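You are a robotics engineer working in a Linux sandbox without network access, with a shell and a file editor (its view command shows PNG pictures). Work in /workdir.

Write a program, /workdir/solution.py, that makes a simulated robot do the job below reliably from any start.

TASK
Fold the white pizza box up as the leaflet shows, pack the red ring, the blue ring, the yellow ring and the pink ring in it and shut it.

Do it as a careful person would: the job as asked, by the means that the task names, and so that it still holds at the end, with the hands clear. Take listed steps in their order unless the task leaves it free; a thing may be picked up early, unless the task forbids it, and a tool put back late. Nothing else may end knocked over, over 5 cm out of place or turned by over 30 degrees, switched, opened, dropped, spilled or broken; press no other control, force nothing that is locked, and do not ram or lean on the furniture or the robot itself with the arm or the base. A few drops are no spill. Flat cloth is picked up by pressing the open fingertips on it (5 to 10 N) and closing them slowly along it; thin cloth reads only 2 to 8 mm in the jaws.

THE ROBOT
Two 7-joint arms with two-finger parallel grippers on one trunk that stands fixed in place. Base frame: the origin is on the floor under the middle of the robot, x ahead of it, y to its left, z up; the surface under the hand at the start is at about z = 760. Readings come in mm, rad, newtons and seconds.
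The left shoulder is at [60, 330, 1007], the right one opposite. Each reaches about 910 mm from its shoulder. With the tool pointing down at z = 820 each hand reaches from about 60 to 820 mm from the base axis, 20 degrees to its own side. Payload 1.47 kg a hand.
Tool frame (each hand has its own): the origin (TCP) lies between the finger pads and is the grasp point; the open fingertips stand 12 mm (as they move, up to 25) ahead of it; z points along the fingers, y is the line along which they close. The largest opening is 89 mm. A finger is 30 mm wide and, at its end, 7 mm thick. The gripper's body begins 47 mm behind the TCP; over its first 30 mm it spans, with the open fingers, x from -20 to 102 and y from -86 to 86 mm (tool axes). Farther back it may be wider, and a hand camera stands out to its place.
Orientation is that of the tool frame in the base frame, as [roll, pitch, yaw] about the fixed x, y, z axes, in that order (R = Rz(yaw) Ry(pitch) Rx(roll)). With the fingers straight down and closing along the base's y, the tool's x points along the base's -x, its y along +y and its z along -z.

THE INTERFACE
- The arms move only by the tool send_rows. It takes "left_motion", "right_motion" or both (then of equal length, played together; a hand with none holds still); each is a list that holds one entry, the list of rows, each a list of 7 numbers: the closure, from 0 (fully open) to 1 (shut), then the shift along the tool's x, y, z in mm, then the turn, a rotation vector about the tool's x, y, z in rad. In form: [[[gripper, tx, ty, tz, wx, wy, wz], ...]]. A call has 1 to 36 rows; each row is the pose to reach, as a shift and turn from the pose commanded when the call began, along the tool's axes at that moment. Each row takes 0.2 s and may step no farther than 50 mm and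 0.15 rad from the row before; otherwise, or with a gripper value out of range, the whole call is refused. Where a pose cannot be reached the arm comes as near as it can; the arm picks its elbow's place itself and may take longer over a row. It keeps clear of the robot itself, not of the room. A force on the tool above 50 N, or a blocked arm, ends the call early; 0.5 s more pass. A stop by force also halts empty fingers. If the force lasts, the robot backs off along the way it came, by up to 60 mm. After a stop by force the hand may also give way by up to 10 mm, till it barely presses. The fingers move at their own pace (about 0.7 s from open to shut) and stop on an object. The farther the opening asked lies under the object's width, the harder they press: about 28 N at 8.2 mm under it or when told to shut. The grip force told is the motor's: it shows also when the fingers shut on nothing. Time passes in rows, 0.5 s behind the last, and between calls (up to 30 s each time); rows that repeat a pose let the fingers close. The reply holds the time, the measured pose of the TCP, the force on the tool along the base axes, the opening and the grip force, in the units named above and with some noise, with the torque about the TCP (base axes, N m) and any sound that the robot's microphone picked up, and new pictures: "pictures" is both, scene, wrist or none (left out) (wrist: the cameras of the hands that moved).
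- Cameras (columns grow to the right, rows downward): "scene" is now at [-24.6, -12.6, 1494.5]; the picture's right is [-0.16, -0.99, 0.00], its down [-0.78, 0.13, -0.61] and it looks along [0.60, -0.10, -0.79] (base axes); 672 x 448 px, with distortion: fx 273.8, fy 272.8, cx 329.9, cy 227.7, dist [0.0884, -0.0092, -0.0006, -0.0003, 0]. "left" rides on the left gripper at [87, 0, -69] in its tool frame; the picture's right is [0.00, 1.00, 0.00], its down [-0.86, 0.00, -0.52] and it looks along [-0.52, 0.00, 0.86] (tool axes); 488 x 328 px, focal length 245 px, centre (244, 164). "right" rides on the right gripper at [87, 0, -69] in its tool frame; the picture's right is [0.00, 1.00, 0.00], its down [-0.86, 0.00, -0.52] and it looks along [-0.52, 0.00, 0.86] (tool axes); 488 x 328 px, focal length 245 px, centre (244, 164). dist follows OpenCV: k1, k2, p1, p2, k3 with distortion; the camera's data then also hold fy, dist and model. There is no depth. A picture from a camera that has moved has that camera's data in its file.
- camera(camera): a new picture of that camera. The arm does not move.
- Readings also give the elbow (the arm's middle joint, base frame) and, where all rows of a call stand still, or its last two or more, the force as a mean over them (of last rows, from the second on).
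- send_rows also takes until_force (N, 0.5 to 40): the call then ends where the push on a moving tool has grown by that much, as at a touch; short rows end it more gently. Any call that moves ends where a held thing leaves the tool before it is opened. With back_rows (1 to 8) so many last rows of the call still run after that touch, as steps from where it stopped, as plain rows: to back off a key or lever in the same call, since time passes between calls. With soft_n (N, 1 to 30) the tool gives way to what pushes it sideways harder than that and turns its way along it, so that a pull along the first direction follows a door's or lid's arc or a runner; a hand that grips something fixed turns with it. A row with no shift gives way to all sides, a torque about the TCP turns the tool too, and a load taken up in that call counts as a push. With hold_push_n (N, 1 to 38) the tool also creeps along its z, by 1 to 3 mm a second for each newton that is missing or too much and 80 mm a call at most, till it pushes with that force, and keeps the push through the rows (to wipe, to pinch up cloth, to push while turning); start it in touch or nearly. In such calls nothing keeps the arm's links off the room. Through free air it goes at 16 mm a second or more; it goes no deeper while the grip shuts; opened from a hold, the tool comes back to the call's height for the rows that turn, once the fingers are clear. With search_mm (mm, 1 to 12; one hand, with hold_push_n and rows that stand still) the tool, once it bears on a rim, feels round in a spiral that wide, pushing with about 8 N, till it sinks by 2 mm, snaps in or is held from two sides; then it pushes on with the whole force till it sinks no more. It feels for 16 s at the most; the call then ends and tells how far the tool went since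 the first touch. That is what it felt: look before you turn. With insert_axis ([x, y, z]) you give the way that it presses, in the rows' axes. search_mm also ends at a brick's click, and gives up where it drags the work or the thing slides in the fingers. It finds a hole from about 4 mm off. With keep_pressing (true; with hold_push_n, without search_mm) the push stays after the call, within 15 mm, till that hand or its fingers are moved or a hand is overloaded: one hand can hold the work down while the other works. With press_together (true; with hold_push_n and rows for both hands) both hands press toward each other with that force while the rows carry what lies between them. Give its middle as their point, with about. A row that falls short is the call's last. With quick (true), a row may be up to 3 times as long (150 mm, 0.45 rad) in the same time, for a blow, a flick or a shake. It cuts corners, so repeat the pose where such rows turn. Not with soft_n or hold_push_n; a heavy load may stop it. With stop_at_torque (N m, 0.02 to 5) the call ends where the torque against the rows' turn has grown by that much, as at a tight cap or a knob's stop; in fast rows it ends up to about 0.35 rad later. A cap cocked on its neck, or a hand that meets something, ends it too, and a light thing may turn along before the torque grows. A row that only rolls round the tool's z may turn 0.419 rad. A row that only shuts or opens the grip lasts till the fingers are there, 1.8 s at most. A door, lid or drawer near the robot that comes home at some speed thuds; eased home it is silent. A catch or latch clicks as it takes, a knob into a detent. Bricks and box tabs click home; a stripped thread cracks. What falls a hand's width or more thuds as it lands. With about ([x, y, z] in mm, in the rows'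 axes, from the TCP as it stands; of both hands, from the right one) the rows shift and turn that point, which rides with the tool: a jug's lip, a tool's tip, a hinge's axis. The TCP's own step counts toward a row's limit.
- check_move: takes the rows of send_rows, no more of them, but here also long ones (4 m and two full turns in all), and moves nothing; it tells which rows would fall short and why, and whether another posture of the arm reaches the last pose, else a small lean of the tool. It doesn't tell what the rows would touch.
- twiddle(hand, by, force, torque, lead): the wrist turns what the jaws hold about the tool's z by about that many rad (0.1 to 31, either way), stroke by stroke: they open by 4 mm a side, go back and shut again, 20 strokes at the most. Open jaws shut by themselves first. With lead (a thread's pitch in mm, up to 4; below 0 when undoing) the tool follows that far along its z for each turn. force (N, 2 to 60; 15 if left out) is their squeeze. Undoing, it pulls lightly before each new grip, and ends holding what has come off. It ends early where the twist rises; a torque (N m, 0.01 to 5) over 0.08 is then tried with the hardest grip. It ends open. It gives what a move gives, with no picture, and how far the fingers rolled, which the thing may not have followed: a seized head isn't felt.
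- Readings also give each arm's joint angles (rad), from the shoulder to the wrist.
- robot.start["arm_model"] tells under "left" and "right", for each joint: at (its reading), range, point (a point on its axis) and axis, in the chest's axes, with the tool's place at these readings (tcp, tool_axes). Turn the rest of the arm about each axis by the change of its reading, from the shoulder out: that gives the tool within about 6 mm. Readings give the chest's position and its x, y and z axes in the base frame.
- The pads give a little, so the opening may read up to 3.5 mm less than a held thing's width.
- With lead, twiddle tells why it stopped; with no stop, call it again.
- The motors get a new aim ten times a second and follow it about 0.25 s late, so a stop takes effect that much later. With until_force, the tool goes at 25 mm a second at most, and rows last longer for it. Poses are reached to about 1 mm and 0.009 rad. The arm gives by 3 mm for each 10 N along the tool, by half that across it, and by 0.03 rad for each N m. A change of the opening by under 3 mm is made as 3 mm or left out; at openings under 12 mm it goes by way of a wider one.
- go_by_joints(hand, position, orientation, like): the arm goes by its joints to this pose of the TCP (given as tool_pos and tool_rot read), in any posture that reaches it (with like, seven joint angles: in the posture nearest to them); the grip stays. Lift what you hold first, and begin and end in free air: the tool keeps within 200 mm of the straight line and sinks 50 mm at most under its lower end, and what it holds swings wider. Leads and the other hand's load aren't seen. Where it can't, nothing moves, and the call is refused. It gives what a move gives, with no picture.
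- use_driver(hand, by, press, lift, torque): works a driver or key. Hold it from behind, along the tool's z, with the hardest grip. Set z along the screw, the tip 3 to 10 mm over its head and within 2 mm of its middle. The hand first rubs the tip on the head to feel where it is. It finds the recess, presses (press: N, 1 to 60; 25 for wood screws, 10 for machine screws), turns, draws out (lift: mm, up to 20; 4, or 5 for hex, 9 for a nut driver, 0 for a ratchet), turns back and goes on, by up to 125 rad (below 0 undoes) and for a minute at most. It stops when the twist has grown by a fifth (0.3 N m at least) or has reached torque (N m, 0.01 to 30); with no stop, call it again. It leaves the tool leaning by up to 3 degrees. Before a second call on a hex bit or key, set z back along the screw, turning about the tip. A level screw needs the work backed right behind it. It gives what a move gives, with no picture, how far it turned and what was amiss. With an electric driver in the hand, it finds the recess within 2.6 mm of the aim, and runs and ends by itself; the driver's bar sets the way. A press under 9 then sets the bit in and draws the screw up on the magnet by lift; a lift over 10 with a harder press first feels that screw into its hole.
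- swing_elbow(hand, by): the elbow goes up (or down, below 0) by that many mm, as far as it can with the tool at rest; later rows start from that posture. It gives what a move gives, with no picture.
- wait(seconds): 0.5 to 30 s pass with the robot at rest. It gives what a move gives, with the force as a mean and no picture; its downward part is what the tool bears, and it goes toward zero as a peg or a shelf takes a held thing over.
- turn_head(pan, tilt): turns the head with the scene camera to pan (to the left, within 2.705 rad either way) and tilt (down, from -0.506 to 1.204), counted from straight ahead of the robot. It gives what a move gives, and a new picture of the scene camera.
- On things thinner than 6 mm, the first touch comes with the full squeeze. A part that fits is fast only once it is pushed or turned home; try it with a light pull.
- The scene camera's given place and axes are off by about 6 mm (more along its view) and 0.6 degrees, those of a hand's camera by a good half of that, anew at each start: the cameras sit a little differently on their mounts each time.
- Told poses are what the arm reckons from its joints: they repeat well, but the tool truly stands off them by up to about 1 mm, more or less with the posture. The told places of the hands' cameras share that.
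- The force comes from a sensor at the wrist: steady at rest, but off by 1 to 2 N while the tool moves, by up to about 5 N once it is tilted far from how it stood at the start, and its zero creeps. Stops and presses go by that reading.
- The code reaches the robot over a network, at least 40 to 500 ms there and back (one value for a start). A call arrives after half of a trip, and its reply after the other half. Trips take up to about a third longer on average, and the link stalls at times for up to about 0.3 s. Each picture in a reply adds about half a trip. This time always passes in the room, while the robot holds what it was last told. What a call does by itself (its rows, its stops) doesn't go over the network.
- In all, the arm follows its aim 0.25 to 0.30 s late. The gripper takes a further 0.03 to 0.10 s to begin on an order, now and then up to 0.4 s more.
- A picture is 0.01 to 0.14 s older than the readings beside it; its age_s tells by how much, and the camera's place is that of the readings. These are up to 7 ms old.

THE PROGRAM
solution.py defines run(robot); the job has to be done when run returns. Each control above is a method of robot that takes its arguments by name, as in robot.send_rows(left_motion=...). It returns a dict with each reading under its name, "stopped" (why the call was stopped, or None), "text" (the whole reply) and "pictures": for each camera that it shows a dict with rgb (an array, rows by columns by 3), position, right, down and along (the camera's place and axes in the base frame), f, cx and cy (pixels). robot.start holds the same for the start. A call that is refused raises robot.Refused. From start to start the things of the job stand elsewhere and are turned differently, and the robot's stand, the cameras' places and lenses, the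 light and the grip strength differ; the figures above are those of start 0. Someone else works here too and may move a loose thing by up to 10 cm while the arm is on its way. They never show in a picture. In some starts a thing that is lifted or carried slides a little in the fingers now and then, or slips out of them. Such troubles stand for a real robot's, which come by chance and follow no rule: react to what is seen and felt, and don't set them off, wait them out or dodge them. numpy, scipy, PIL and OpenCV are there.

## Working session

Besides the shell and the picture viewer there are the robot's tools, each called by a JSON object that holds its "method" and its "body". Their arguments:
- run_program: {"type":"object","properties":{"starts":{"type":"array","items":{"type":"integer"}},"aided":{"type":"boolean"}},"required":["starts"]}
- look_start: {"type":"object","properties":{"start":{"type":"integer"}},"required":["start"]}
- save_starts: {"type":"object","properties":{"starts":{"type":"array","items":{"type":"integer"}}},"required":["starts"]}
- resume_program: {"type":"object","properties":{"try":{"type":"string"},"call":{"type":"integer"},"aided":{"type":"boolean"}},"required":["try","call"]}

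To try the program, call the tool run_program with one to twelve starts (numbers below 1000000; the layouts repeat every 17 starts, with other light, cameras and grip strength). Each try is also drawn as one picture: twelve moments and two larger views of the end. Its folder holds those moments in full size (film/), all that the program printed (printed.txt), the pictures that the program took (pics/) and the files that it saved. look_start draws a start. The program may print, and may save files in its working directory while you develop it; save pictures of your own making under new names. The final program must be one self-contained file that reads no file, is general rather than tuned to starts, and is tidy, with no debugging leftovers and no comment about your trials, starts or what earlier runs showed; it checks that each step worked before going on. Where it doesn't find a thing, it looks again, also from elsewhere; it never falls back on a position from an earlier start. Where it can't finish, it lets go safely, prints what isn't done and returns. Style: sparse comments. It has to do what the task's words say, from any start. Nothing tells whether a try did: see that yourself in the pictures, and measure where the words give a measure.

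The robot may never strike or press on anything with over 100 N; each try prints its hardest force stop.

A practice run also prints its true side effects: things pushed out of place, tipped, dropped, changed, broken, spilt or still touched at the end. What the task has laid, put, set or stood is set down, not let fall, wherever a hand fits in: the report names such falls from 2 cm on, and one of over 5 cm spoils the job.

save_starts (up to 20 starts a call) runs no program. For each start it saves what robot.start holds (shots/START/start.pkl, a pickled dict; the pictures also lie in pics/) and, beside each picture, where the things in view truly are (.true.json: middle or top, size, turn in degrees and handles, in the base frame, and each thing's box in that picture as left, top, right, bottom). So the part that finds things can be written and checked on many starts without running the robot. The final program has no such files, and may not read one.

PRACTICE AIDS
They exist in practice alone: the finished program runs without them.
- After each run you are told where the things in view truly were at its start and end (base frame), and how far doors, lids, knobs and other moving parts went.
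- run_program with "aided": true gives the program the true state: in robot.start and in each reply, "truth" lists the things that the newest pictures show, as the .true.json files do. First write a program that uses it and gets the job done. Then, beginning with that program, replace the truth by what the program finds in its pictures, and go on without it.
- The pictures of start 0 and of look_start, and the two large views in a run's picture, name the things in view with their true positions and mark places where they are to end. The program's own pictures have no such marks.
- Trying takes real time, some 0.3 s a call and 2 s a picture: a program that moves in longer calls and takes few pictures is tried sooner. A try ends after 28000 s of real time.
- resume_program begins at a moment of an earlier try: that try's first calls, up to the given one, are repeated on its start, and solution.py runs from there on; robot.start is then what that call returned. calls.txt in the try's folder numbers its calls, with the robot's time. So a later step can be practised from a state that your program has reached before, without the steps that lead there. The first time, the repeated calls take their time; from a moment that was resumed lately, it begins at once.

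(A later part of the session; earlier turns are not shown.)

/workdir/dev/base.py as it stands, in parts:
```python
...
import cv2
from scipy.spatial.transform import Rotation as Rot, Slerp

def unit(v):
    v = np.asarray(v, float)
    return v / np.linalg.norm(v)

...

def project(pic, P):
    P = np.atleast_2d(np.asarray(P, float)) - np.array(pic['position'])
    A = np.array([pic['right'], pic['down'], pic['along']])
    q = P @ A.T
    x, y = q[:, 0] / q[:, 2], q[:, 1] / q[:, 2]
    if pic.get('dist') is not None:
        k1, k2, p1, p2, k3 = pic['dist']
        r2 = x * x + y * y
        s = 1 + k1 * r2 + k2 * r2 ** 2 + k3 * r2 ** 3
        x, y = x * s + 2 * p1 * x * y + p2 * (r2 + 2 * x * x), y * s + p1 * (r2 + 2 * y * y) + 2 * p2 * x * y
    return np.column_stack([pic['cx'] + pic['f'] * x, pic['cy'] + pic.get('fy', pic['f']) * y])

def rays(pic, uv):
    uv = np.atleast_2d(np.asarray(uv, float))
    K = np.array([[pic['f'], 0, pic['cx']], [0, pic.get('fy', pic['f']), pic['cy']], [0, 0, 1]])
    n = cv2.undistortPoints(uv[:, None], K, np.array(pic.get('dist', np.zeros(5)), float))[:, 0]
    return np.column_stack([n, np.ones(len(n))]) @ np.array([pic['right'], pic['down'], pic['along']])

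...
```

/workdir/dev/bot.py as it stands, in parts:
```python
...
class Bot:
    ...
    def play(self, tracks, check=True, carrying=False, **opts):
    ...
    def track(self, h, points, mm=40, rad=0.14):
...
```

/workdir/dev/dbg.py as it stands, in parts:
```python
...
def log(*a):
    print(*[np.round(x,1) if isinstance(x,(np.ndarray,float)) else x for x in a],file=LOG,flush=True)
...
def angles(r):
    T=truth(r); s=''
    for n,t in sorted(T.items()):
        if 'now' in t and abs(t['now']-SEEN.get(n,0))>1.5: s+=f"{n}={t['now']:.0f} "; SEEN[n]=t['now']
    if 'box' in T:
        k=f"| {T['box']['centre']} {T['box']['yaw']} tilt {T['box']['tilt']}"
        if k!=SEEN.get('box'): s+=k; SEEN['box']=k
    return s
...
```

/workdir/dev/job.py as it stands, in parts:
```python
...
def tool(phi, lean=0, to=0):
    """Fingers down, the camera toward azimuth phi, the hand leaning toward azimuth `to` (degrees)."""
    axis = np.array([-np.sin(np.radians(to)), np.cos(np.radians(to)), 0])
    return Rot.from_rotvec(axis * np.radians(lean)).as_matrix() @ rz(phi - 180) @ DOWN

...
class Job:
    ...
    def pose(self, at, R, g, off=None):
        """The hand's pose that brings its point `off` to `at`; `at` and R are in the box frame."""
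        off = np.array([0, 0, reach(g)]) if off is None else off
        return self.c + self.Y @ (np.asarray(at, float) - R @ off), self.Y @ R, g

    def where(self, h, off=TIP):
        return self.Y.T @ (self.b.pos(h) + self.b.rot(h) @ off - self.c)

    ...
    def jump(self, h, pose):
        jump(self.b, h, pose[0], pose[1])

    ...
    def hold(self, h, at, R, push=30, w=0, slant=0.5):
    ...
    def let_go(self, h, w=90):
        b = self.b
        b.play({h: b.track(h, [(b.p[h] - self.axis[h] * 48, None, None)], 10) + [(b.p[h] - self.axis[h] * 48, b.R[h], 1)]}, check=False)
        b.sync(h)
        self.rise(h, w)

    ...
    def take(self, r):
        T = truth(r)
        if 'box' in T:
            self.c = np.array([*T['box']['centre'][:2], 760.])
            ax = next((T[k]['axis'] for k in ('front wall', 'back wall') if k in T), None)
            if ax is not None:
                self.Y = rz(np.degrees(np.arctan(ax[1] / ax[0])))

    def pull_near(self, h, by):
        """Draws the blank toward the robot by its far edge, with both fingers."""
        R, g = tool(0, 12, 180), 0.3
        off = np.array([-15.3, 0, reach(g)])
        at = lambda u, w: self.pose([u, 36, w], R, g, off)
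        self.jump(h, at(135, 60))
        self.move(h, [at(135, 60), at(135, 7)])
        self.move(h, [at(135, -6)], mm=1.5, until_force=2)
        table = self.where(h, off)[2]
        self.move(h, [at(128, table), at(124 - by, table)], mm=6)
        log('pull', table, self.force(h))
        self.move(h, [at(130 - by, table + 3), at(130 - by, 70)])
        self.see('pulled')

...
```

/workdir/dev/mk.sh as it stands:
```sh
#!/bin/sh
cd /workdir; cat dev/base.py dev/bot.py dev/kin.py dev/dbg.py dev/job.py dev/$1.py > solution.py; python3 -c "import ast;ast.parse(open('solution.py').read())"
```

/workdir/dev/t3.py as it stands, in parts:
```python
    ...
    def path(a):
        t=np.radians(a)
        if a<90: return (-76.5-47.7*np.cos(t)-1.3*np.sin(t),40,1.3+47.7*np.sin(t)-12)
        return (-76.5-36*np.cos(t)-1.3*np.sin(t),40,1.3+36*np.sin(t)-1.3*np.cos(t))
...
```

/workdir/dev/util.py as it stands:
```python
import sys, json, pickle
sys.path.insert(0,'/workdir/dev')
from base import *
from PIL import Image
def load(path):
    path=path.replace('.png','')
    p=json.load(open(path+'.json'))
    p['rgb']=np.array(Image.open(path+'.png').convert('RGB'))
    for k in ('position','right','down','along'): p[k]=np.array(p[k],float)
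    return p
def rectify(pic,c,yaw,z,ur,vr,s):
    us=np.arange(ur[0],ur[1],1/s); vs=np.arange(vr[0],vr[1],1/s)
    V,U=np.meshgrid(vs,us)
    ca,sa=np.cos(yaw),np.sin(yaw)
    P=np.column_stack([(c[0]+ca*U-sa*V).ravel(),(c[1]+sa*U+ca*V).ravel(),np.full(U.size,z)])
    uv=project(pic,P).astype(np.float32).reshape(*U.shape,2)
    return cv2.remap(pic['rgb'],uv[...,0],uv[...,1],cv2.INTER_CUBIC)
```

View /workdir/dev/v.png

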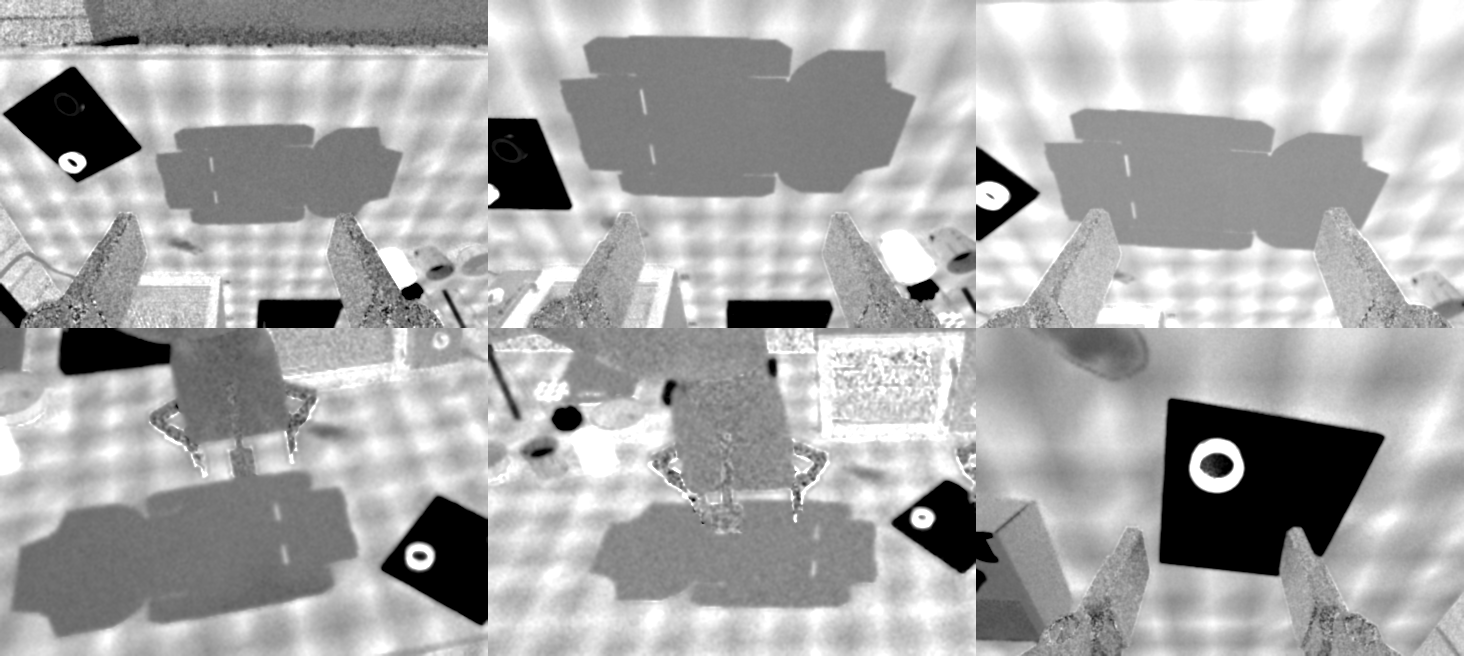

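View /workdir/dev/v2.png

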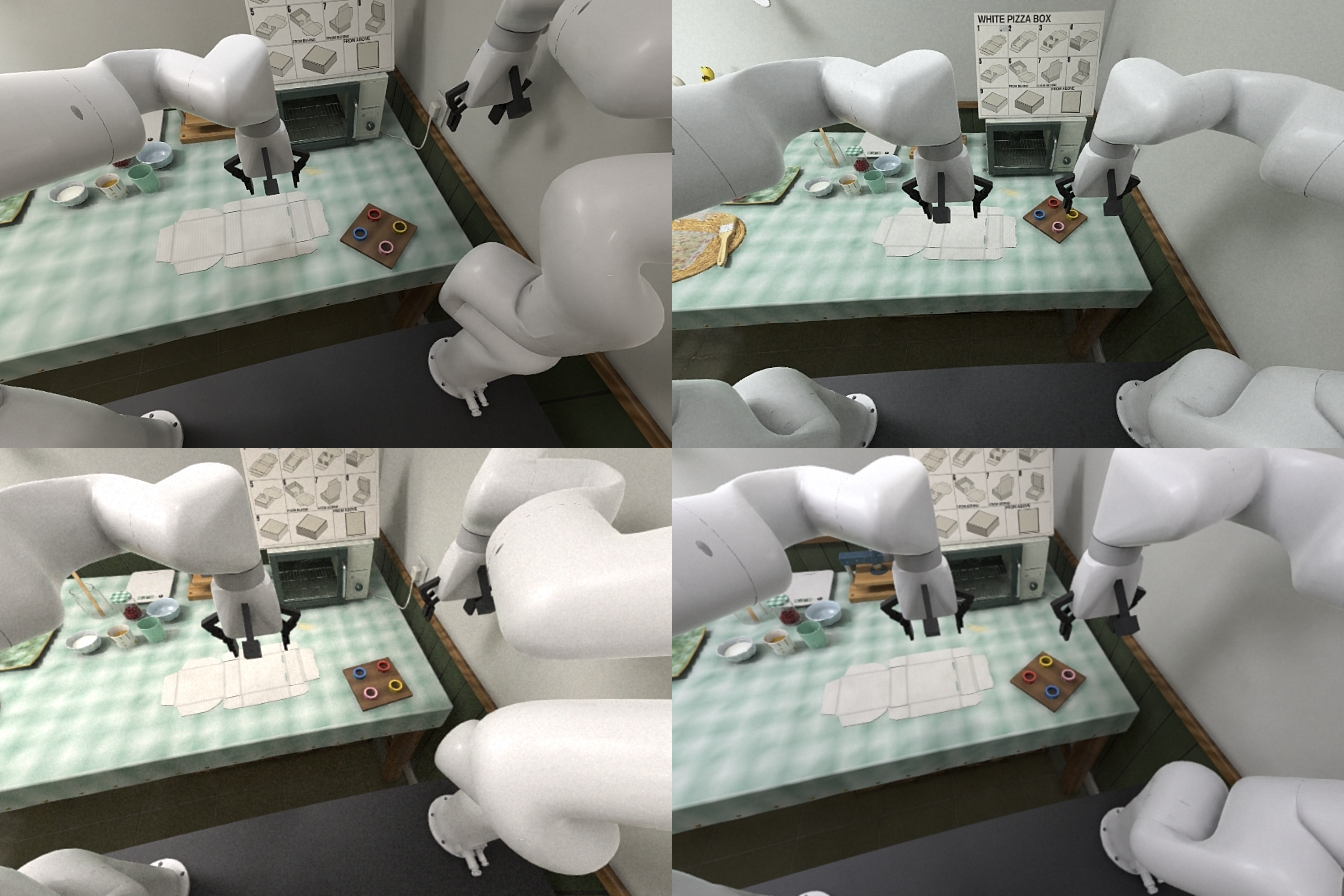

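```bash
cd /workdir; cat > dev/vis.py <<'E'

TABLE = 760.
CARD = 2.6
UP = np.array([0, 0, 1.])


def rz(a):
    return Rot.from_euler('z', a, degrees=True).as_matrix()


def blank_panels():
    """name: (parent, point on its crease, way from the crease, outline on the flat blank)."""
    def across(*half):
        return [*half, *[(-u, v) for u, v in half[::-1]]]
    panels = {
        'base': (None, None, None, across((76.5, -76.5), (76.5, 76.5))),
        'front': ('base', (0, -76.5), (0, -1), across((76.5, -76.5), (76.5, -124.5))),
        'top': ('front', (0, -124.5), (0, -1), across((74, -124.5), (74, -132))),
        'inner': ('top', (0, -132), (0, -1), across((73, -132), (70.5, -177.5), (58, -177.5), (58, -181), (25, -181), (25, -177.5))),
        'back': ('base', (0, 76.5), (0, 1), across((76.5, 76.5), (76.5, 124))),
        'lid': ('back', (0, 124), (0, 1), across((70.5, 124), (70.5, 267))),
        'tuck': ('lid', (0, 267), (0, 1), across((65, 267), (55, 305)))}
    wing = [(70.5, 131), (82, 134), (96, 144), (106, 158), (111, 174), (111, 244), (70.5, 257)]
    ear = [(79.5, 73.3), (122, 73.3), (122, 109), (112, 130.5), (79.5, 130.5)]
    for su, side in ((-1, 'near'), (1, 'far')):
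        wall = [(su * u, v) for u, v in ((76.5, -73.3), (124.2, -73.3), (124.2, 73.3), (76.5, 73.3))]
        panels[f'{side} side'] = ('base', (su * 76.5, 0), (su, 0), wall)
        panels[f'{side} wing'] = ('lid', (su * 70.5, 0), (su, 0), [(su * u, v) for u, v in wing])
        for sv, end in ((-1, 'front'), (1, 'back')):
            panels[f'{side} {end} ear'] = (f'{side} side', (0, sv * 73.3), (0, sv), [(su * u, sv * v) for u, v in ear])
    return panels


PANELS = blank_panels()


def fold(name, points, angles):
    """Points (u, v, height over the card's middle) of a flat panel, in the box frame with the creases at `angles`."""
    P = np.array(points, float)
    while PANELS[name][0]:
        parent, at, out, _ = PANELS[name]
        turn = Rot.from_rotvec(np.cross([*out, 0], UP) * np.radians(angles.get(name, 0)))
        P, name = turn.apply(P - [*at, 0]) + [*at, 0], parent
    return P + UP * CARD / 2


def place(P, pose):
    """Box frame to base frame; pose is (x, y, yaw in degrees)."""
    return P @ rz(pose[2]).T + [pose[0], pose[1], TABLE]


def sample(image, uv):
    uv = np.asarray(uv)
    return ndimage.map_coordinates(image, [uv[..., 1], uv[..., 0]], order=1, cval=np.nan)


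def shifted(pic, error):
    """The picture with its camera moved by `error`: mm along, then degrees about, the camera's own axes."""
    A = np.array([pic['right'], pic['down'], pic['along']], float)
    B = Rot.from_rotvec(error[3:], degrees=True).as_matrix().T @ A
    return {**pic, 'position': pic['position'] + error[:3] @ A, 'right': B[0], 'down': B[1], 'along': B[2]}


class View:
    """A picture, read for the outline of the white box against the greener cloth."""

    def __init__(self, pic, blockers=()):
        self.pic, self.blockers = pic, blockers
        rgb = cv2.GaussianBlur(np.asarray(pic['rgb'], np.float32), (0, 0), 0.8)
        self.light = rgb.mean(2)
        self.green = (rgb[..., 1] - rgb[..., 0]) / (rgb[..., 1] + rgb[..., 0] + 40)
        dark = (self.light < 0.3 * np.percentile(self.light, 75)).astype(np.uint8)
        dark = cv2.dilate(cv2.morphologyEx(dark, cv2.MORPH_OPEN, np.ones((7, 7))), np.ones((7, 7)))
        self.green[dark > 0] = np.nan

    def clear(self, P):
        """Which of these base-frame points no arm hides."""
        eye = np.asarray(self.pic['position'])
        d = P - eye
        free = d @ self.pic['along'] > 30
        for centre, radius in self.blockers:
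            t = np.clip(d @ (centre - eye) / np.sum(d * d, 1), 0, 1)
            free &= np.linalg.norm(eye + t[:, None] * d - centre, axis=1) > radius
        return free

    def outline(self, pose, angles, trusted):
        """Box-frame points on the silhouette, and the way out of it on the table plane."""
        eye = (np.asarray(self.pic['position']) - [*pose[:2], TABLE]) @ rz(pose[2])
        cast = lambda P: eye[:2] + (P[:, :2] - eye[:2]) * (eye[2] / np.maximum(eye[2] - P[:, 2], 15))[:, None]
        shadow = np.zeros((1600, 1600), np.uint8)
        inside = lambda q: shadow[tuple(np.clip(np.round(q + 800).astype(int), 0, 1599).T[::-1])] > 0
        for name, (*_, corners) in PANELS.items():
            for w in (-CARD / 2, CARD / 2):
                polygon = cast(fold(name, [(*c, w) for c in corners], angles))
                cv2.fillPoly(shadow, [np.round(polygon + 800).astype(np.int32)], 1)
        points, ways = [], []
        for name in trusted:
            corners = np.array(PANELS[name][3])
            for a, b in zip(corners, np.roll(corners, -1, 0)):
                n = int(np.linalg.norm(b - a) / 6)
                if n < 2:
                    continue
                flat = a + (b - a) * ((np.arange(n) + 0.5) / n)[:, None]
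                low, high = (fold(name, np.c_[flat, np.full(n, w)], angles) for w in (-CARD / 2, CARD / 2))
                q = cast(low)
                if np.linalg.norm(q[-1] - q[0]) < 3 * n:
                    continue
                normal = unit((q[-1] - q[0])[::-1] * [1, -1])
                for out in (normal, -normal):
                    P = high if (cast(high) - q)[0] @ out > 0 else low
                    edge = ~inside(cast(P) + 2.5 * out) & ~inside(cast(P) + 7 * out) & inside(cast(P) - 4 * out)
                    points.append(P[edge])
                    ways.append(np.tile([*out, 0], (edge.sum(), 1)))
        return np.vstack(points), np.vstack(ways)

    def search(self, pose, angles, trusted, span, turn):
        """The best pose on a coarse grid around `pose`."""
        P, out = (x[::2] for x in self.outline(pose, angles, trusted))
        grid = np.arange(-span, span + 1, 4.)
        shifts = np.array([(x, y, 0) for x in grid for y in grid], np.float32)[:, None]
        best = -1, pose
        for yaw in pose[2] + np.arange(-turn, turn + 0.1, 1.5):
            inner, outer = (sample(self.green, project(self.pic, place(P + k * out, [*pose[:2], yaw]) + shifts)) for k in (-4, 4))
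            score = np.nansum(np.clip(outer - inner, -0.02, 0.025) * (inner > -0.06), 1)
            if score.max() > best[0]:
                best = score.max(), np.array([*(pose[:2] + shifts[score.argmax(), 0, :2]), yaw])
        return best[1]

    def match(self, pic, pose, angles, trusted, reach):
        """Outline points, their picture normals and the card's edges found along those; also how many were looked for."""
        P, out = self.outline(pose, angles, trusted)
        at = project(pic, place(P, pose))
        along = project(pic, place(P + np.cross(out, UP), pose)) - at
        normal = along[:, ::-1] * [1, -1] / np.linalg.norm(along, axis=1)[:, None]
        normal *= np.sign(np.sum(normal * (project(pic, place(P + out, pose)) - at), 1))[:, None]
        s = np.arange(-reach - 2, reach + 2.1, 0.5)
        line = at[:, None] + s[:, None] * normal[:, None]
        profile = np.mean([sample(self.green, line + k * (normal[:, ::-1] * [1, -1])[:, None]) for k in (-1.5, 0, 1.5)], 0)
        seen = ~np.isnan(profile).any(1) & self.clear(place(P, pose))
        step = np.nan_to_num(profile[:, 6:] - profile[:, :-6])
        k = step[:, 1:-1].argmax(1) + 1
        a, b, c = (step[np.arange(len(k)), k + i] for i in (-1, 0, 1))
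        found = seen & (b > 0.008) & (b >= a) & (b >= c)
        offset = s[k + 3] + 0.25 * (a - c) / np.minimum(a - 2 * b + c, -1e-9)
        return P[found], normal[found], (at + offset[:, None] * normal)[found], seen.sum()


def fit(views, pose, angles, trusted, calibrate=False):
    """Fits the box's pose to the views and, if asked, each camera's mounting error too.

    Returns the pose, the errors by camera and whether every view bears the pose out."""
    cameras = sorted({v.pic['name'] for v in views}) if calibrate else []
    x = np.r_[pose, np.zeros(6 * len(cameras))]
    prior, spread = x.copy(), np.r_[6, 6, 3, np.tile([2.5] * 3 + [0.3] * 3, len(cameras))]
    errors = lambda x: {c: x[3 + 6 * i:9 + 6 * i] for i, c in enumerate(cameras)}
    camera = lambda v, x: shifted(v.pic, errors(x)[v.pic['name']]) if calibrate else v.pic
    for reach in (9, 5, 3, 3):
        matches = [v.match(camera(v, x), x[:3], angles, trusted, reach) for v in views]
        misses = lambda x: [np.sum((project(camera(v, x), place(P, x[:3])) - at) * n, 1) for v, (P, n, at, _) in zip(views, matches)]
        result = least_squares(lambda x: np.concatenate([*misses(x), (x - prior) / spread]), x, loss='soft_l1', f_scale=reach / 6)
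        x = result.x
    hits = [(np.abs(e) < 1.5).sum() for e in misses(x)]
    sigma = np.sqrt(np.diag(np.linalg.inv(result.jac.T @ result.jac)))[:3]
    INFO.update(hits=hits, seen=[m[3] for m in matches], sigma=sigma, rms=[np.median(np.abs(e)) if len(e) else 9 for e in misses(x)], matches=matches)
    sure = all(k >= max(20, 0.55 * m[3]) for k, m in zip(hits, matches)) and sigma[:2].max() < 1.2
    return x[:3], errors(x), sure

INFO = {}
E
python3 - <<'E'
s=open('/workdir/dev/base.py').read()
s=s.replace("from scipy.spatial.transform import Rotation as Rot, Slerp","from scipy import ndimage\nfrom scipy.optimize import least_squares\nfrom scipy.spatial.transform import Rotation as Rot")
i=s.index('def project'); k=s.index('def rays')
s=s[:i]+'''def project(pic, P):
    q = (np.asarray(P, float) - pic['position']) @ np.array([pic['right'], pic['down'], pic['along']]).T
    x, y = (q[..., i] / np.maximum(q[..., 2], 1) for i in (0, 1))
    if pic.get('dist') is not None:
        k1, k2, p1, p2, k3 = pic['dist']
        r2 = np.minimum(x * x + y * y, 4)
        s = 1 + r2 * (k1 + r2 * (k2 + r2 * k3))
        x, y = x * s + 2 * p1 * x * y + p2 * (r2 + 2 * x * x), y * s + p1 * (r2 + 2 * y * y) + 2 * p2 * x * y
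    return np.stack([pic['cx'] + pic['f'] * x, pic['cy'] + pic.get('fy', pic['f']) * y], -1)

'''+s[k:]
open('/workdir/dev/base.py','w').write(s)
E
cat > dev/v1.py <<'E'
import sys,glob,time,json,pickle
sys.path.insert(0,'/workdir/dev')
from util import *
exec(open('/workdir/dev/vis.py').read())
np.set_printoptions(precision=1,suppress=True,linewidth=200)
acc=[]
for s in range(17):
    st=pickle.load(open(f'/workdir/shots/{s}/start.pkl','rb'))
    T=json.load(open(glob.glob(f'/workdir/shots/{s}/pics/*scene.true.json')[0])); T=T if isinstance(T,list) else T['things']
    T=[t for t in T if t['name']=='white pizza box'][0]; tr=np.array([*T['centre'][:2],T['yaw']])
    line=f'{s} '
    for cam in ('scene','left'):
        pic={**st['pictures'][cam],'name':cam}
        v=View(pic); t=time.time()
        p=v.search(np.array([550,55,0.]),{},list(PANELS),100,9); t1=time.time()-t
        q,e,ok=fit([v],p,{},list(PANELS))
        line+=f"| {cam} {p-tr} {q-tr} {ok} {INFO['hits']}/{INFO['seen']} "
    q,e,ok=fit([v],p,{},list(PANELS),True)
    print(line,'cal',q-tr,e['left'],INFO['hits'],np.round(INFO['rms'],2),round(t1,1),round(time.time()-t,1))
    pc=shifted(pic,e['left']); pc['rgb']=np.nan_to_num(v.green,nan=0.03)
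    acc.append(rectify(pc,q[:2],np.radians(q[2]),762.3,(-140,140),(-195,320),3))
np.save('/tmp/acc.npy',np.array(acc))
E
python3 dev/v1.py
```

```text
0 | scene [8. 8. 1.] [7.7 9.4 0.9] False [np.int64(170)]/[np.int64(199)] | left [-4.  -8.  -0.5] [-3.6 -6.7  0. ] True [np.int64(193)]/[np.int64(202)]  cal [ 0.2 -9.5  0.2] [ 0.2 -1.1  0.6 -0.5 -0.3 -0.1] [np.int64(198)] [0.2] 0.5 0.8
1 | scene [-1. -1.  0.] [-0.3  1.4 -0.3] True [np.int64(203)]/[np.int64(211)] | left [ 3. -1.  0.] [ 0.5 -3.6 -0.1] False [np.int64(117)]/[np.int64(217)]  cal [-0.1 -5.  -0. ] [ 0.4 -0.3  7.2  0.2 -0.5 -0.2] [np.int64(211)] [0.3] 0.5 0.7
2 | scene [  6.  -14.   -0.5] [  6.3 -14.7   0.1] True [np.int64(200)]/[np.int64(203)] | left [ 2.   2.  -0.5] [ 2.  -3.   0.3] True [np.int64(120)]/[np.int64(218)]  cal [ 2.8 -2.2  0.3] [ 0.4 -1.3  8.1 -0.  -0.2 -0.1] [np.int64(210)] [0.2] 0.5 0.8
3 | scene [-14.   3.   0.] [-12.6   2.4   0.3] True [np.int64(202)]/[np.int64(206)] | left [2. 3. 0.] [ 1.1  1.3 -0.1] True [np.int64(125)]/[np.int64(202)]  cal [ 1.  -3.8 -0.2] [ 0.5 -0.6  3.4  0.1 -0.9 -0.2] [np.int64(181)] [0.3] 0.5 0.8
4 | scene [10.  -1.   1.5] [ 9.9 -1.   0.8] True [np.int64(205)]/[np.int64(217)] | left [-2. -1.  0.] [-0.2  0.3  0.2] True [np.int64(192)]/[np.int64(217)]  cal [-0.8 -3.   0.3] [ 0.3 -0.9  1.2 -0.  -0.3 -0.1] [np.int64(213)] [0.3] 0.5 0.7
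5 | scene [-1. -1.  1.] [-1.2  0.3  0.5] True [np.int64(212)]/[np.int64(217)] | left [ 3.   3.  -0.5] [4.2 1.4 0.2] True [np.int64(206)]/[np.int64(218)]  cal [ 3.8 -4.5  0.1] [ 0.5  0.3 -1.   0.  -0.7 -0.1] [np.int64(205)] [0.3] 0.5 0.7
6 | scene [-4.  1.  0.] [-3.2  0.6  0.4] True [np.int64(180)]/[np.int64(198)] | left [-8. -3.  0.] [-5.2 -1.   0.3] True [np.int64(183)]/[np.int64(199)]  cal [-3.3 -5.2  0.4] [ 0.3 -0.9  0.3 -0.4 -0.5 -0.1] [np.int64(189)] [0.2] 0.5 0.7
7 | scene [-4.  -1.   0.5] [-4.2 -2.3 -0.2] True [np.int64(199)]/[np.int64(205)] | left [ 0. -9. -1.] [-5.7 -6.  -0.3] False [np.int64(70)]/[np.int64(173)]  cal [-1.4 -3.2 -0.4] [-0.5 -0.5 10.9  0.3 -0.1 -0. ] [np.int64(151)] [0.3] 0.5 0.8
8 | scene [-16.   -3.   -0.5] [-14.9  -3.6   0.4] True [np.int64(131)]/[np.int64(188)] | left [ 0.   1.  -0.5] [0.3 0.7 0.1] True [np.int64(129)]/[np.int64(187)]  cal [-0.1 -2.1  0.2] [ 0.4 -0.9  4.9  0.  -0.2 -0.1] [np.int64(171)] [0.3] 0.5 0.7
9 | scene [12.  1.  0.] [10.2  1.  -0.5] False [np.int64(160)]/[np.int64(187)] | left [4. 1. 0.] [ 4.1 -1.9  0.2] False [np.int64(101)]/[np.int64(195)]  cal [ 0.1 -0.9  0.2] [ 0.3 -0.3  7.6  0.5 -0.2 -0.1] [np.int64(181)] [0.3] 0.4 0.6
10 | scene [-12.  -9.   0.] [-11.4  -6.8  -0.2] True [np.int64(201)]/[np.int64(206)] | left [-8. -1.  0.] [-6.6  0.4 -0.2] True [np.int64(189)]/[np.int64(204)]  cal [-4.8 -2.6 -0.1] [ 0.2 -0.4 -0.2 -0.3 -0.3 -0.1] [np.int64(195)] [0.3] 0.4 0.7
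11 | scene [-2.  -7.   0.5] [-0.5 -7.5  0.8] True [np.int64(166)]/[np.int64(198)] | left [-2.   1.   0.5] [-3.2 -3.6  0.9] True [np.int64(126)]/[np.int64(179)]  cal [-2. -3.  1.] [ 0.4 -0.9  6.5 -0.2 -0.4 -0.2] [np.int64(171)] [0.2] 0.4 0.7
12 | scene [-8. -1.  0.] [-7.7 -2.5 -0.2] True [np.int64(193)]/[np.int64(202)] | left [0. 7. 0.] [0.7 3.  0.6] True [np.int64(128)]/[np.int64(199)]  cal [-0.9  3.   0.6] [ 0.4 -0.7  8.1  0.1 -0.2 -0.1] [np.int64(195)] [0.2] 0.5 0.7
13 | scene [-2.  -8.  -0.5] [-0.5 -9.6 -0.2] True [np.int64(192)]/[np.int64(200)] | left [2. 0. 1.] [ 0.1 -0.5  0.5] True [np.int64(148)]/[np.int64(204)]  cal [ 1.3 -3.5  0.6] [ 0.4 -0.7  5.4 -0.2 -0.4 -0.2] [np.int64(191)] [0.2] 0.4 0.7
14 | scene [12. 11.  0.] [ 9.7  9.1 -0.2] True [np.int64(183)]/[np.int64(217)] | left [4. 3. 0.] [ 1.2 -2.3  0.2] False [np.int64(102)]/[np.int64(217)]  cal [ 2.2 -2.8  0.2] [ 0.5 -0.5  8.8  0.1 -0.4 -0.2] [np.int64(211)] [0.2] 0.4 0.6
15 | scene [10.  5.  0.] [ 9.2  3.5 -0.6] True [np.int64(176)]/[np.int64(217)] | left [ 2. -3.  0.] [ 5.  -6.9 -0.4] True [np.int64(101)]/[np.int64(176)]  cal [ 2.8 -6.9 -0.1] [ 0.4 -1.3  6.1  0.1 -0.3 -0.1] [np.int64(145)] [0.4] 0.4 0.7
16 | scene [6. 1. 0.] [6.9 1.6 0.2] True [np.int64(209)]/[np.int64(213)] | left [-2. -3.  0.] [-2.7 -2.9 -0.1] True [np.int64(139)]/[np.int64(219)]  cal [-2.6 -5.1 -0.1] [ 0.3 -0.7  4.6  0.1 -0.3 -0.1] [np.int64(202)] [0.3] 0.5 0.7
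```

```bash
cd /workdir; cat > dev/v2.py <<'E'
import sys,glob,time,json,pickle
sys.path.insert(0,'/workdir/dev')
from util import *
exec(open('/workdir/dev/vis.py').read())
np.set_printoptions(precision=1,suppress=True,linewidth=200)
acc=[];lum=[]
for s in range(17):
    st=pickle.load(open(f'/workdir/shots/{s}/start.pkl','rb'))
    pic={**st['pictures']['left'],'name':'left'}
    v=View(pic)
    p=v.search(np.array([550,55,0.]),{},list(PANELS),100,9)
    q,e,ok=fit([v],p,{},list(PANELS),True)
    pc=shifted(pic,e['left'])
    for src,dst in ((v.green,acc),(np.where(np.isnan(v.green),np.nan,np.asarray(pic['rgb'],np.float32).mean(2)),lum)):
        pc['rgb']=src.astype(np.float32)
        r=rectify(pc,q[:2],np.radians(q[2]),762.3,(-140,140),(-195,320),3); r[r==0]=np.nan
        dst.append(r-np.nanmedian(r[300:540,450:750]) if dst is acc else r/np.nanmedian(r[300:540,450:750]))
A=np.nanmean(acc,0); L=np.nanmean(lum,0); np.save('/tmp/A.npy',A); np.save('/tmp/L.npy',L)
im=np.dstack([np.clip((L-0.75)*700-A*2500,0,255),np.clip((L-0.75)*700,0,255),np.clip((L-0.75)*700-A*2500,0,255)]).astype(np.uint8).copy()
for n,(*_,c) in PANELS.items():
    c=np.array(c); cv2.polylines(im,[np.round(np.c_[(c[:,1]+195)*3,(c[:,0]+140)*3]).astype(np.int32)],True,(255,0,0),1)
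Image.fromarray(im).save('/workdir/dev/v.png')
prof=L[330:510].mean(0); vs=np.arange(len(prof))/3-195
from scipy.signal import find_peaks
print('creases v',vs[find_peaks(-ndimage.gaussian_filter1d(prof,2),prominence=0.01)[0]])
for a,b in ((450,750),(1100,1300)):
    prof=L[:,a:b].mean(1); us=np.arange(len(prof))/3-140
    print('creases u',us[find_peaks(-ndimage.gaussian_filter1d(prof,2),prominence=0.01)[0]])
E
python3 dev/v2.py 2>&1 | grep -v Warn
```

```text
creases v [-181.  -171.7 -163.7 -156.  -148.3 -140.7 -130.7 -123.7 -110.7 -103.   -95.3  -87.3  -75.7  -70.3  -62.3  -54.3  -46.7  -39.3  -31.7  -24.   -16.3   -8.7   -1.     6.7   14.3   22.    29.3   37.
   45.    52.3   60.    67.7   76.7   92.7  100.   107.7  115.   124.3  138.7  146.   153.7  161.3  169.   176.7  184.3  191.7  199.3  207.   214.3  222.   229.3  237.   244.7  252.   266.3  275.7
  283.   290.7  298.3  307.3]
creases u [-125.  -117.7  -76.3   76. ]
creases u [-117.3 -112.   -71.3   35.    71.   121.7]
```

View /workdir/dev/v.png

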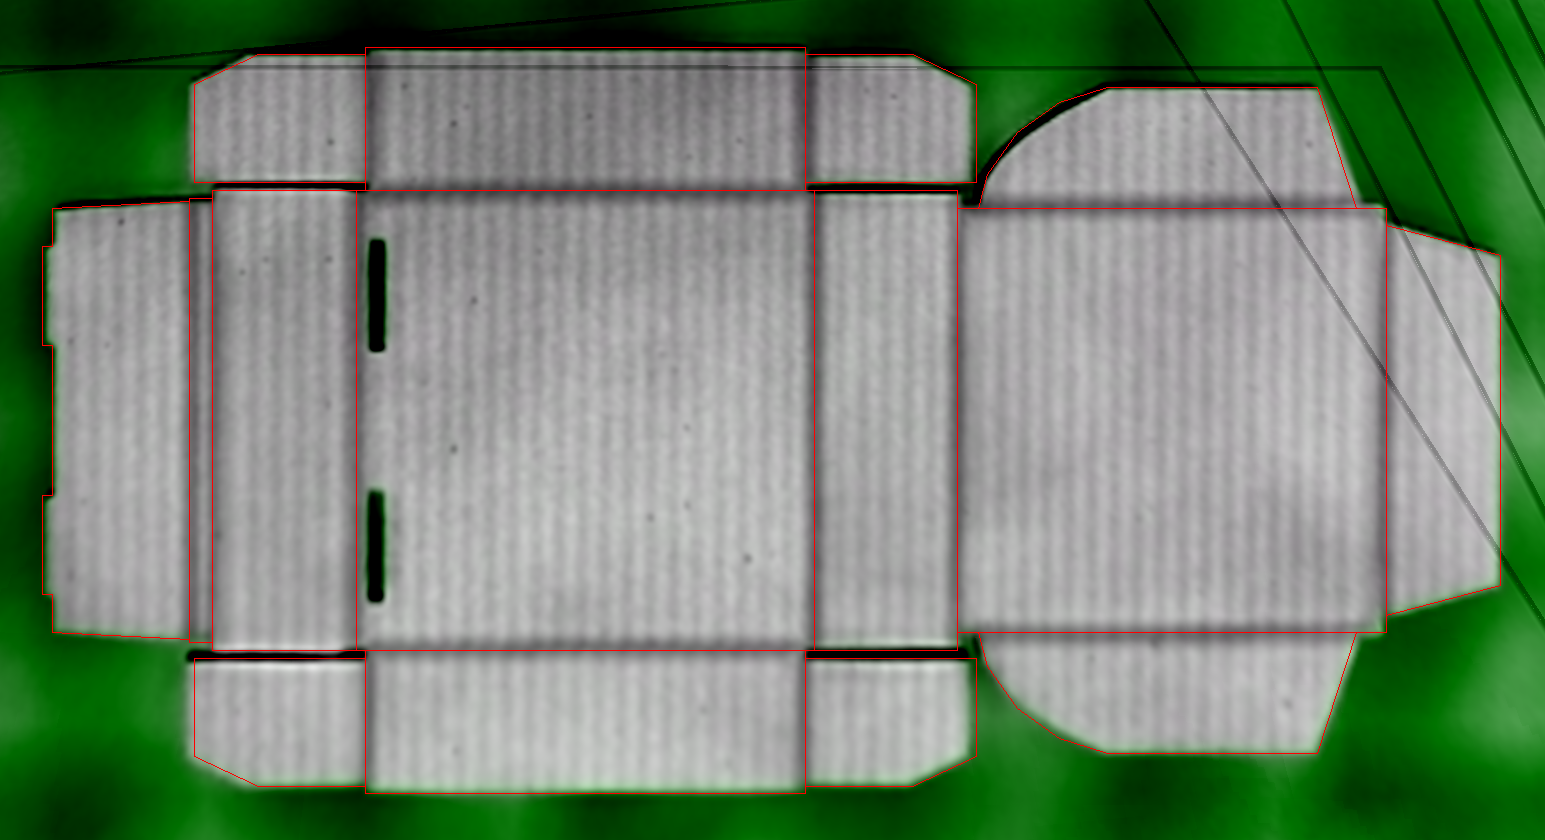

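```bash
cd /workdir; cat >> dev/dbg.py <<'E'

SNAPS=[]
def snap(j,cam,tag,r=None):
    import pickle
    r=r or j.robot.camera(camera=cam)
    SNAPS.append(dict(tag=tag,cam=cam,pic=r['pictures'][cam],truth=r.get('truth'),state={k:v for k,v in j.b.last.items() if k.startswith(('left_','right_'))},c=j.c.copy(),Y=j.Y.copy()))
    pickle.dump(SNAPS[-1],open('snaps.pkl','ab'))
    return r
E
cat > dev/m8.py <<'E'

def run(robot):
    j = Job(robot); b = j.b; j.take(robot.start); log(angles(robot.start))
    for c in ('scene','left'): snap(j,c,'start',robot.start)
    R = tool(0, 25, 180)
    j.jump('right', j.pose([-30, -190, 170], R, 0))
    j.jump('left', j.pose([-30, 70, 170], R, 0))
    for c in ('left','right','scene'): r=snap(j,c,'over')
    log('over',angles(r),b.last['right_elbow']); j.take(r)
    if j.c[0] > 535:
        j.pull_near('left', min(70, j.c[0] - 515))
        snap(j,'left','pulled')
    R = tool(0, 25, -90)
    b.play({'left': b.track('left', [j.pose([-100, 130, 110], tool(90), .2)]), 'right': b.track('right', [j.pose([0, -110, 110], R, 1)])})
    j.hold('right', (0, -45), R)
    for c in ('left','right','scene'): r=snap(j,c,'held')
    log('held',angles(r),b.last['right_elbow'])
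    j.let_go('right',70)
E
sed -i 's/        self.jump(h, at(135, 60))\n//' dev/job.py; python3 - <<'E'
s=open('/workdir/dev/job.py').read()
s=s.replace("        self.jump(h, at(135, 60))\n","")
open('/workdir/dev/job.py','w').write(s)
E
dev/mk.sh m8
```

```text
(no output)
```

{"method": "run_program", "body": {"starts": [3,4,5,6,7,8,9,10,11,12,14,15], "aided": true}}

```text
start 3: the program crashed; ended at 0 s after 1 calls; force stops 0; side effects: none; picture: runs/027_start3/film.png
truly, at the start (base frame, mm): white pizza box middle [540.0, 56.0, 761.0], turned 0.0 degrees; red ring middle [496.0, -268.0, 780.0], turned 133.0 degrees; white pizza box inside top [540.0, 58.0, 763.0], turned 0.0 degrees; blue ring middle [438.0, -206.0, 780.0], turned 133.0 degrees; yellow ring middle [434.0, -327.0, 780.0], turned 133.0 degrees; pink ring middle [376.0, -265.0, 780.0], turned 133.0 degrees; white pizza box left side middle [439.0, 56.0, 761.0], turned to 0.0 degrees (shut 90.0, open 0.0); white pizza box left front ear middle [439.0, -46.0, 761.0], turned to -0.0 degrees (shut 90.0, open 0.0); white pizza box front wall middle [540.0, -45.0, 761.0], turned to -0.0 degrees (shut 90.0, open 0.0); white pizza box wall top middle [540.0, -72.0, 761.0], turned to -0.0 degrees (shut 90.0, open 0.0); white pizza box inner wall middle [540.0, -99.0, 761.0], turned to -0.0 degrees (shut 90.0, open 0.0); white pizza box left back ear middle [440.0, 156.0, 761.0], turned to 0.0 degrees (shut 90.0, open 0.0); white pizza box back wall middle [540.0, 157.0, 761.0], turned to -0.0 degrees (shut 90.0, open 0.0); white pizza box right side middle [641.0, 56.0, 761.0], turned to 0.0 degrees (shut 90.0, open 0.0); white pizza box right front ear middle [641.0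, -46.0, 761.0], turned to -0.0 degrees (shut 90.0, open 0.0); white pizza box right back ear middle [640.0, 156.0, 761.0], turned to 0.0 degrees (shut 90.0, open 0.0)
truly, at the end (base frame, mm): white pizza box middle [540.0, 56.0, 761.0], turned 0.0 degrees; red ring middle [496.0, -268.0, 780.0], turned 133.0 degrees; white pizza box inside top [540.0, 58.0, 763.0], turned 0.0 degrees; blue ring middle [438.0, -206.0, 780.0], turned 133.0 degrees; yellow ring middle [434.0, -327.0, 780.0], turned 133.0 degrees; pink ring middle [376.0, -265.0, 780.0], turned 133.0 degrees; white pizza box left side middle [439.0, 56.0, 761.0], turned to 0.0 degrees (shut 90.0, open 0.0); white pizza box left front ear middle [439.0, -46.0, 761.0], turned to -0.0 degrees (shut 90.0, open 0.0); white pizza box front wall middle [540.0, -45.0, 761.0], turned to -0.0 degrees (shut 90.0, open 0.0); white pizza box wall top middle [540.0, -72.0, 761.0], turned to -0.0 degrees (shut 90.0, open 0.0); white pizza box inner wall middle [540.0, -99.0, 761.0], turned to -0.0 degrees (shut 90.0, open 0.0); white pizza box left back ear middle [440.0, 156.0, 761.0], turned to 0.0 degrees (shut 90.0, open 0.0); white pizza box back wall middle [540.0, 157.0, 761.0], turned to -0.0 degrees (shut 90.0, open 0.0); white pizza box right side middle [641.0, 56.0, 761.0], turned to 0.0 degrees (shut 90.0, open 0.0); white pizza box right front ear middle [641.0, -46.0, 761.0], turned to -0.0 degrees (shut 90.0, open 0.0); white pizza box right back ear middle [640.0, 156.0, 761.0], turned to 0.0 degrees (shut 90.0, open 0.0)
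truly, parts that move: white pizza box left side turns from 90 (shut) to 0 (open) degrees: 0 at the start, 0 to 0 on the way, 0 at the end; white pizza box left front ear turns from 90 (shut) to 0 (open) degrees: -0 at the start, -0 to -0 on the way, -0 at the end; white pizza box front wall turns from 90 (shut) to 0 (open) degrees: -0 at the start, -0 to -0 on the way, -0 at the end; white pizza box wall top turns from 90 (shut) to 0 (open) degrees: -0 at the start, -0 to -0 on the way, -0 at the end; white pizza box inner wall turns from 90 (shut) to 0 (open) degrees: -0 at the start, -0 to -0 on the way, -0 at the end; white pizza box left back ear turns from 90 (shut) to 0 (open) degrees: 0 at the start, 0 to 0 on the way, 0 at the end; white pizza box back wall turns from 90 (shut) to 0 (open) degrees: -0 at the start, -0 to -0 on the way, -0 at the end; white pizza box right side turns from 90 (shut) to 0 (open) degrees: 0 at the start, 0 to 0 on the way, 0 at the end
Traceback (most recent call last):
  File "solution.py", line 485, in run
    j.jump('right', j.pose([-30, -190, 170], R, 0))
    ~~~~~~^^^^^^^^^^^^^^^^^^^^^^^^^^^^^^^^^^^^^^^^^
  File "solution.py", line 283, in jump
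    jump(self.b, h, pose[0], pose[1])
    ~~~~^^^^^^^^^^^^^^^^^^^^^^^^^^^^^
  File "solution.py", line 207, in jump
    b.last=b.robot.go_by_joints(hand=h,position=[float(x) for x in p],orientation=[float(x) for x in Rot.from_matrix(R).as_euler('xyz')],like=[float(x) for x in q])
           ~~~~~~~~~~~~~~~~~~~~^^^^^^^^^^^^^^^^^^^^^^^^^^^^^^^^^^^^^^^^^^^^^^^^^^^^^^^^^^^^^^^^^^^^^^^^^^^^^^^^^^^^^^^^^^^^^^^^^^^^^^^^^^^^^^^^^^^^^^^^^^^^^^^^^^^^^
Refused: it found no way there; nothing moved

start 4: the program ran to its end; ended at 27 s after 20 calls; force stops 0; side effects: none; picture: runs/027_start4/film.png
truly, at the start (base frame, mm): white pizza box middle [544.0, 24.0, 761.0], turned -3.0 degrees; red ring middle [469.0, -345.0, 780.0], turned 29.0 degrees; white pizza box inside top [544.0, 26.0, 763.0], turned -3.0 degrees; blue ring middle [543.0, -303.0, 780.0], turned 29.0 degrees; yellow ring middle [427.0, -271.0, 780.0], turned 29.0 degrees; pink ring middle [501.0, -229.0, 780.0], turned 29.0 degrees; white pizza box left side middle [444.0, 29.0, 761.0], turned to 0.0 degrees (shut 90.0, open 0.0); white pizza box left front ear middle [439.0, -73.0, 761.0], turned to -0.0 degrees (shut 90.0, open 0.0); white pizza box front wall middle [540.0, -76.0, 761.0], turned to -0.0 degrees (shut 90.0, open 0.0); white pizza box wall top middle [538.0, -104.0, 761.0], turned to 0.0 degrees (shut 90.0, open 0.0); white pizza box left back ear middle [448.0, 129.0, 761.0], turned to 0.0 degrees (shut 90.0, open 0.0); white pizza box inner wall middle [537.0, -131.0, 761.0], turned to 0.0 degrees (shut 90.0, open 0.0); napkin ring board middle [485.0, -287.0, 766.0], turned 29.0 degrees; white pizza box back wall middle [549.0, 125.0, 761.0], turned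 to -0.0 degrees (shut 90.0, open 0.0); white pizza box right side middle [645.0, 20.0, 761.0], turned to 0.0 degrees (shut 90.0, open 0.0); white pizza box right front ear middle [640.0, -82.0, 761.0], turned to -0.0 degrees (shut 90.0, open 0.0)
truly, at the end (base frame, mm): white pizza box middle [514.0, 25.0, 761.0], turned -2.0 degrees; red ring middle [469.0, -345.0, 780.0], turned 29.0 degrees; white pizza box inside top [514.0, 27.0, 763.0], turned -2.0 degrees; blue ring middle [543.0, -303.0, 780.0], turned 29.0 degrees; yellow ring middle [427.0, -271.0, 780.0], turned 29.0 degrees; pink ring middle [501.0, -229.0, 780.0], turned 29.0 degrees; white pizza box front wall middle [510.0, -76.0, 762.0], turned to 0.0 degrees (shut 90.0, open 0.0); white pizza box wall top middle [509.0, -103.0, 762.0], turned to -0.0 degrees (shut 90.0, open 0.0); white pizza box left back ear middle [418.0, 129.0, 762.0], turned to 0.0 degrees (shut 90.0, open 0.0); white pizza box right side middle [615.0, 21.0, 762.0], turned to 0.0 degrees (shut 90.0, open 0.0); white pizza box inner wall middle [508.0, -130.0, 762.0], turned to -0.0 degrees (shut 90.0, open 0.0); white pizza box right front ear middle [611.0, -81.0, 762.0], turned to 0.1 degrees (shut 90.0, open 0.0); white pizza box left lid wing middle [432.0, 228.0, 762.0], turned to 0.0 degrees (shut 90.0, open 0.0); white pizza box left side middle [414.0, 29.0, 762.0], turned to 0.0 degrees (shut 90.0, open 0.0); white pizza box left front ear middle [410.0, -73.0, 762.0], turned to 0.0 degrees (shut 90.0, open 0.0); white pizza box back wall middle [518.0, 126.0, 762.0], turned to 0.0 degrees (shut 90.0, open 0.0)
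truly, parts that move: white pizza box left side turns from 90 (shut) to 0 (open) degrees: 0 at the start, 0 to 0 on the way, 0 at the end; white pizza box left front ear turns from 90 (shut) to 0 (open) degrees: -0 at the start, -0 to -0 on the way, 0 at the end; white pizza box front wall turns from 90 (shut) to 0 (open) degrees: -0 at the start, -0 to -0 on the way, 0 at the end; white pizza box wall top turns from 90 (shut) to 0 (open) degrees: 0 at the start, 0 to 0 on the way, -0 at the end; white pizza box left back ear turns from 90 (shut) to 0 (open) degrees: 0 at the start, 0 to 0 on the way, 0 at the end; white pizza box inner wall turns from 90 (shut) to 0 (open) degrees: 0 at the start, 0 to 0 on the way, -0 at the end; white pizza box back wall turns from 90 (shut) to 0 (open) degrees: -0 at the start, -0 to -0 on the way, 0 at the end; white pizza box right side turns from 90 (shut) to 0 (open) degrees: 0 at the start, 0 to 0 on the way, 0 at the end

start 5: the program ran to its end; ended at 26 s after 14 calls; force stops 0; side effects: none; picture: runs/027_start5/film.png
truly, at the start (base frame, mm): white pizza box middle [495.0, 84.0, 761.0], turned -1.0 degrees; red ring middle [514.0, -273.0, 780.0], turned -1.0 degrees; white pizza box inside top [495.0, 86.0, 763.0], turned -1.0 degrees; blue ring middle [599.0, -275.0, 780.0], turned -1.0 degrees; yellow ring middle [516.0, -188.0, 780.0], turned -1.0 degrees; pink ring middle [601.0, -190.0, 780.0], turned -1.0 degrees; white pizza box left back ear middle [397.0, 186.0, 761.0], turned to 0.0 degrees (shut 90.0, open 0.0); white pizza box back wall middle [497.0, 185.0, 761.0], turned to -0.0 degrees (shut 90.0, open 0.0); white pizza box left side middle [395.0, 86.0, 761.0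], turned to 0.0 degrees (shut 90.0, open 0.0); white pizza box left lid wing middle [409.0, 285.0, 761.0], turned to 0.0 degrees (shut 90.0, open 0.0); white pizza box lid middle [499.0, 280.0, 761.0], turned to -0.0 degrees (shut 90.0, open 0.0); white pizza box right back ear middle [598.0, 182.0, 761.0], turned to 0.0 degrees (shut 90.0, open 0.0); white pizza box left front ear middle [393.0, -17.0, 761.0], turned to -0.0 degrees (shut 90.0, open 0.0); white pizza box right side middle [596.0, 82.0, 761.0], turned to 0.0 degrees (shut 90.0, open 0.0); white pizza box front wall middle [494.0, -17.0, 761.0], turned to -0.0 degrees (shut 90.0, open 0.0); white pizza box wall top middle [493.0, -44.0, 761.0], turned to -0.0 degrees (shut 90.0, open 0.0)
truly, at the end (base frame, mm): white pizza box middle [495.0, 84.0, 761.0], turned -1.0 degrees; red ring middle [514.0, -273.0, 780.0], turned -1.0 degrees; white pizza box inside top [495.0, 86.0, 763.0], turned -1.0 degrees; blue ring middle [599.0, -275.0, 780.0], turned -1.0 degrees; yellow ring middle [516.0, -188.0, 780.0], turned -1.0 degrees; pink ring middle [601.0, -190.0, 780.0], turned -1.0 degrees; white pizza box front wall middle [494.0, -17.0, 762.0], turned to 0.0 degrees (shut 90.0, open 0.0); white pizza box wall top middle [493.0, -44.0, 762.0], turned to -0.0 degrees (shut 90.0, open 0.0); white pizza box left back ear middle [397.0, 186.0, 762.0], turned to 0.0 degrees (shut 90.0, open 0.0); white pizza box inner wall middle [493.0, -71.0, 762.0], turned to -0.0 degrees (shut 90.0, open 0.0); white pizza box right side middle [596.0, 82.0, 762.0], turned to 0.0 degrees (shut 90.0, open 0.0); white pizza box right front ear middle [594.0, -20.0, 762.0], turned to 0.0 degrees (shut 90.0, open 0.0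); white pizza box left lid wing middle [409.0, 285.0, 762.0], turned to 0.0 degrees (shut 90.0, open 0.0); white pizza box left side middle [395.0, 86.0, 762.0], turned to 0.0 degrees (shut 90.0, open 0.0); white pizza box left front ear middle [393.0, -17.0, 762.0], turned to 0.0 degrees (shut 90.0, open 0.0); white pizza box back wall middle [497.0, 185.0, 762.0], turned to 0.0 degrees (shut 90.0, open 0.0)
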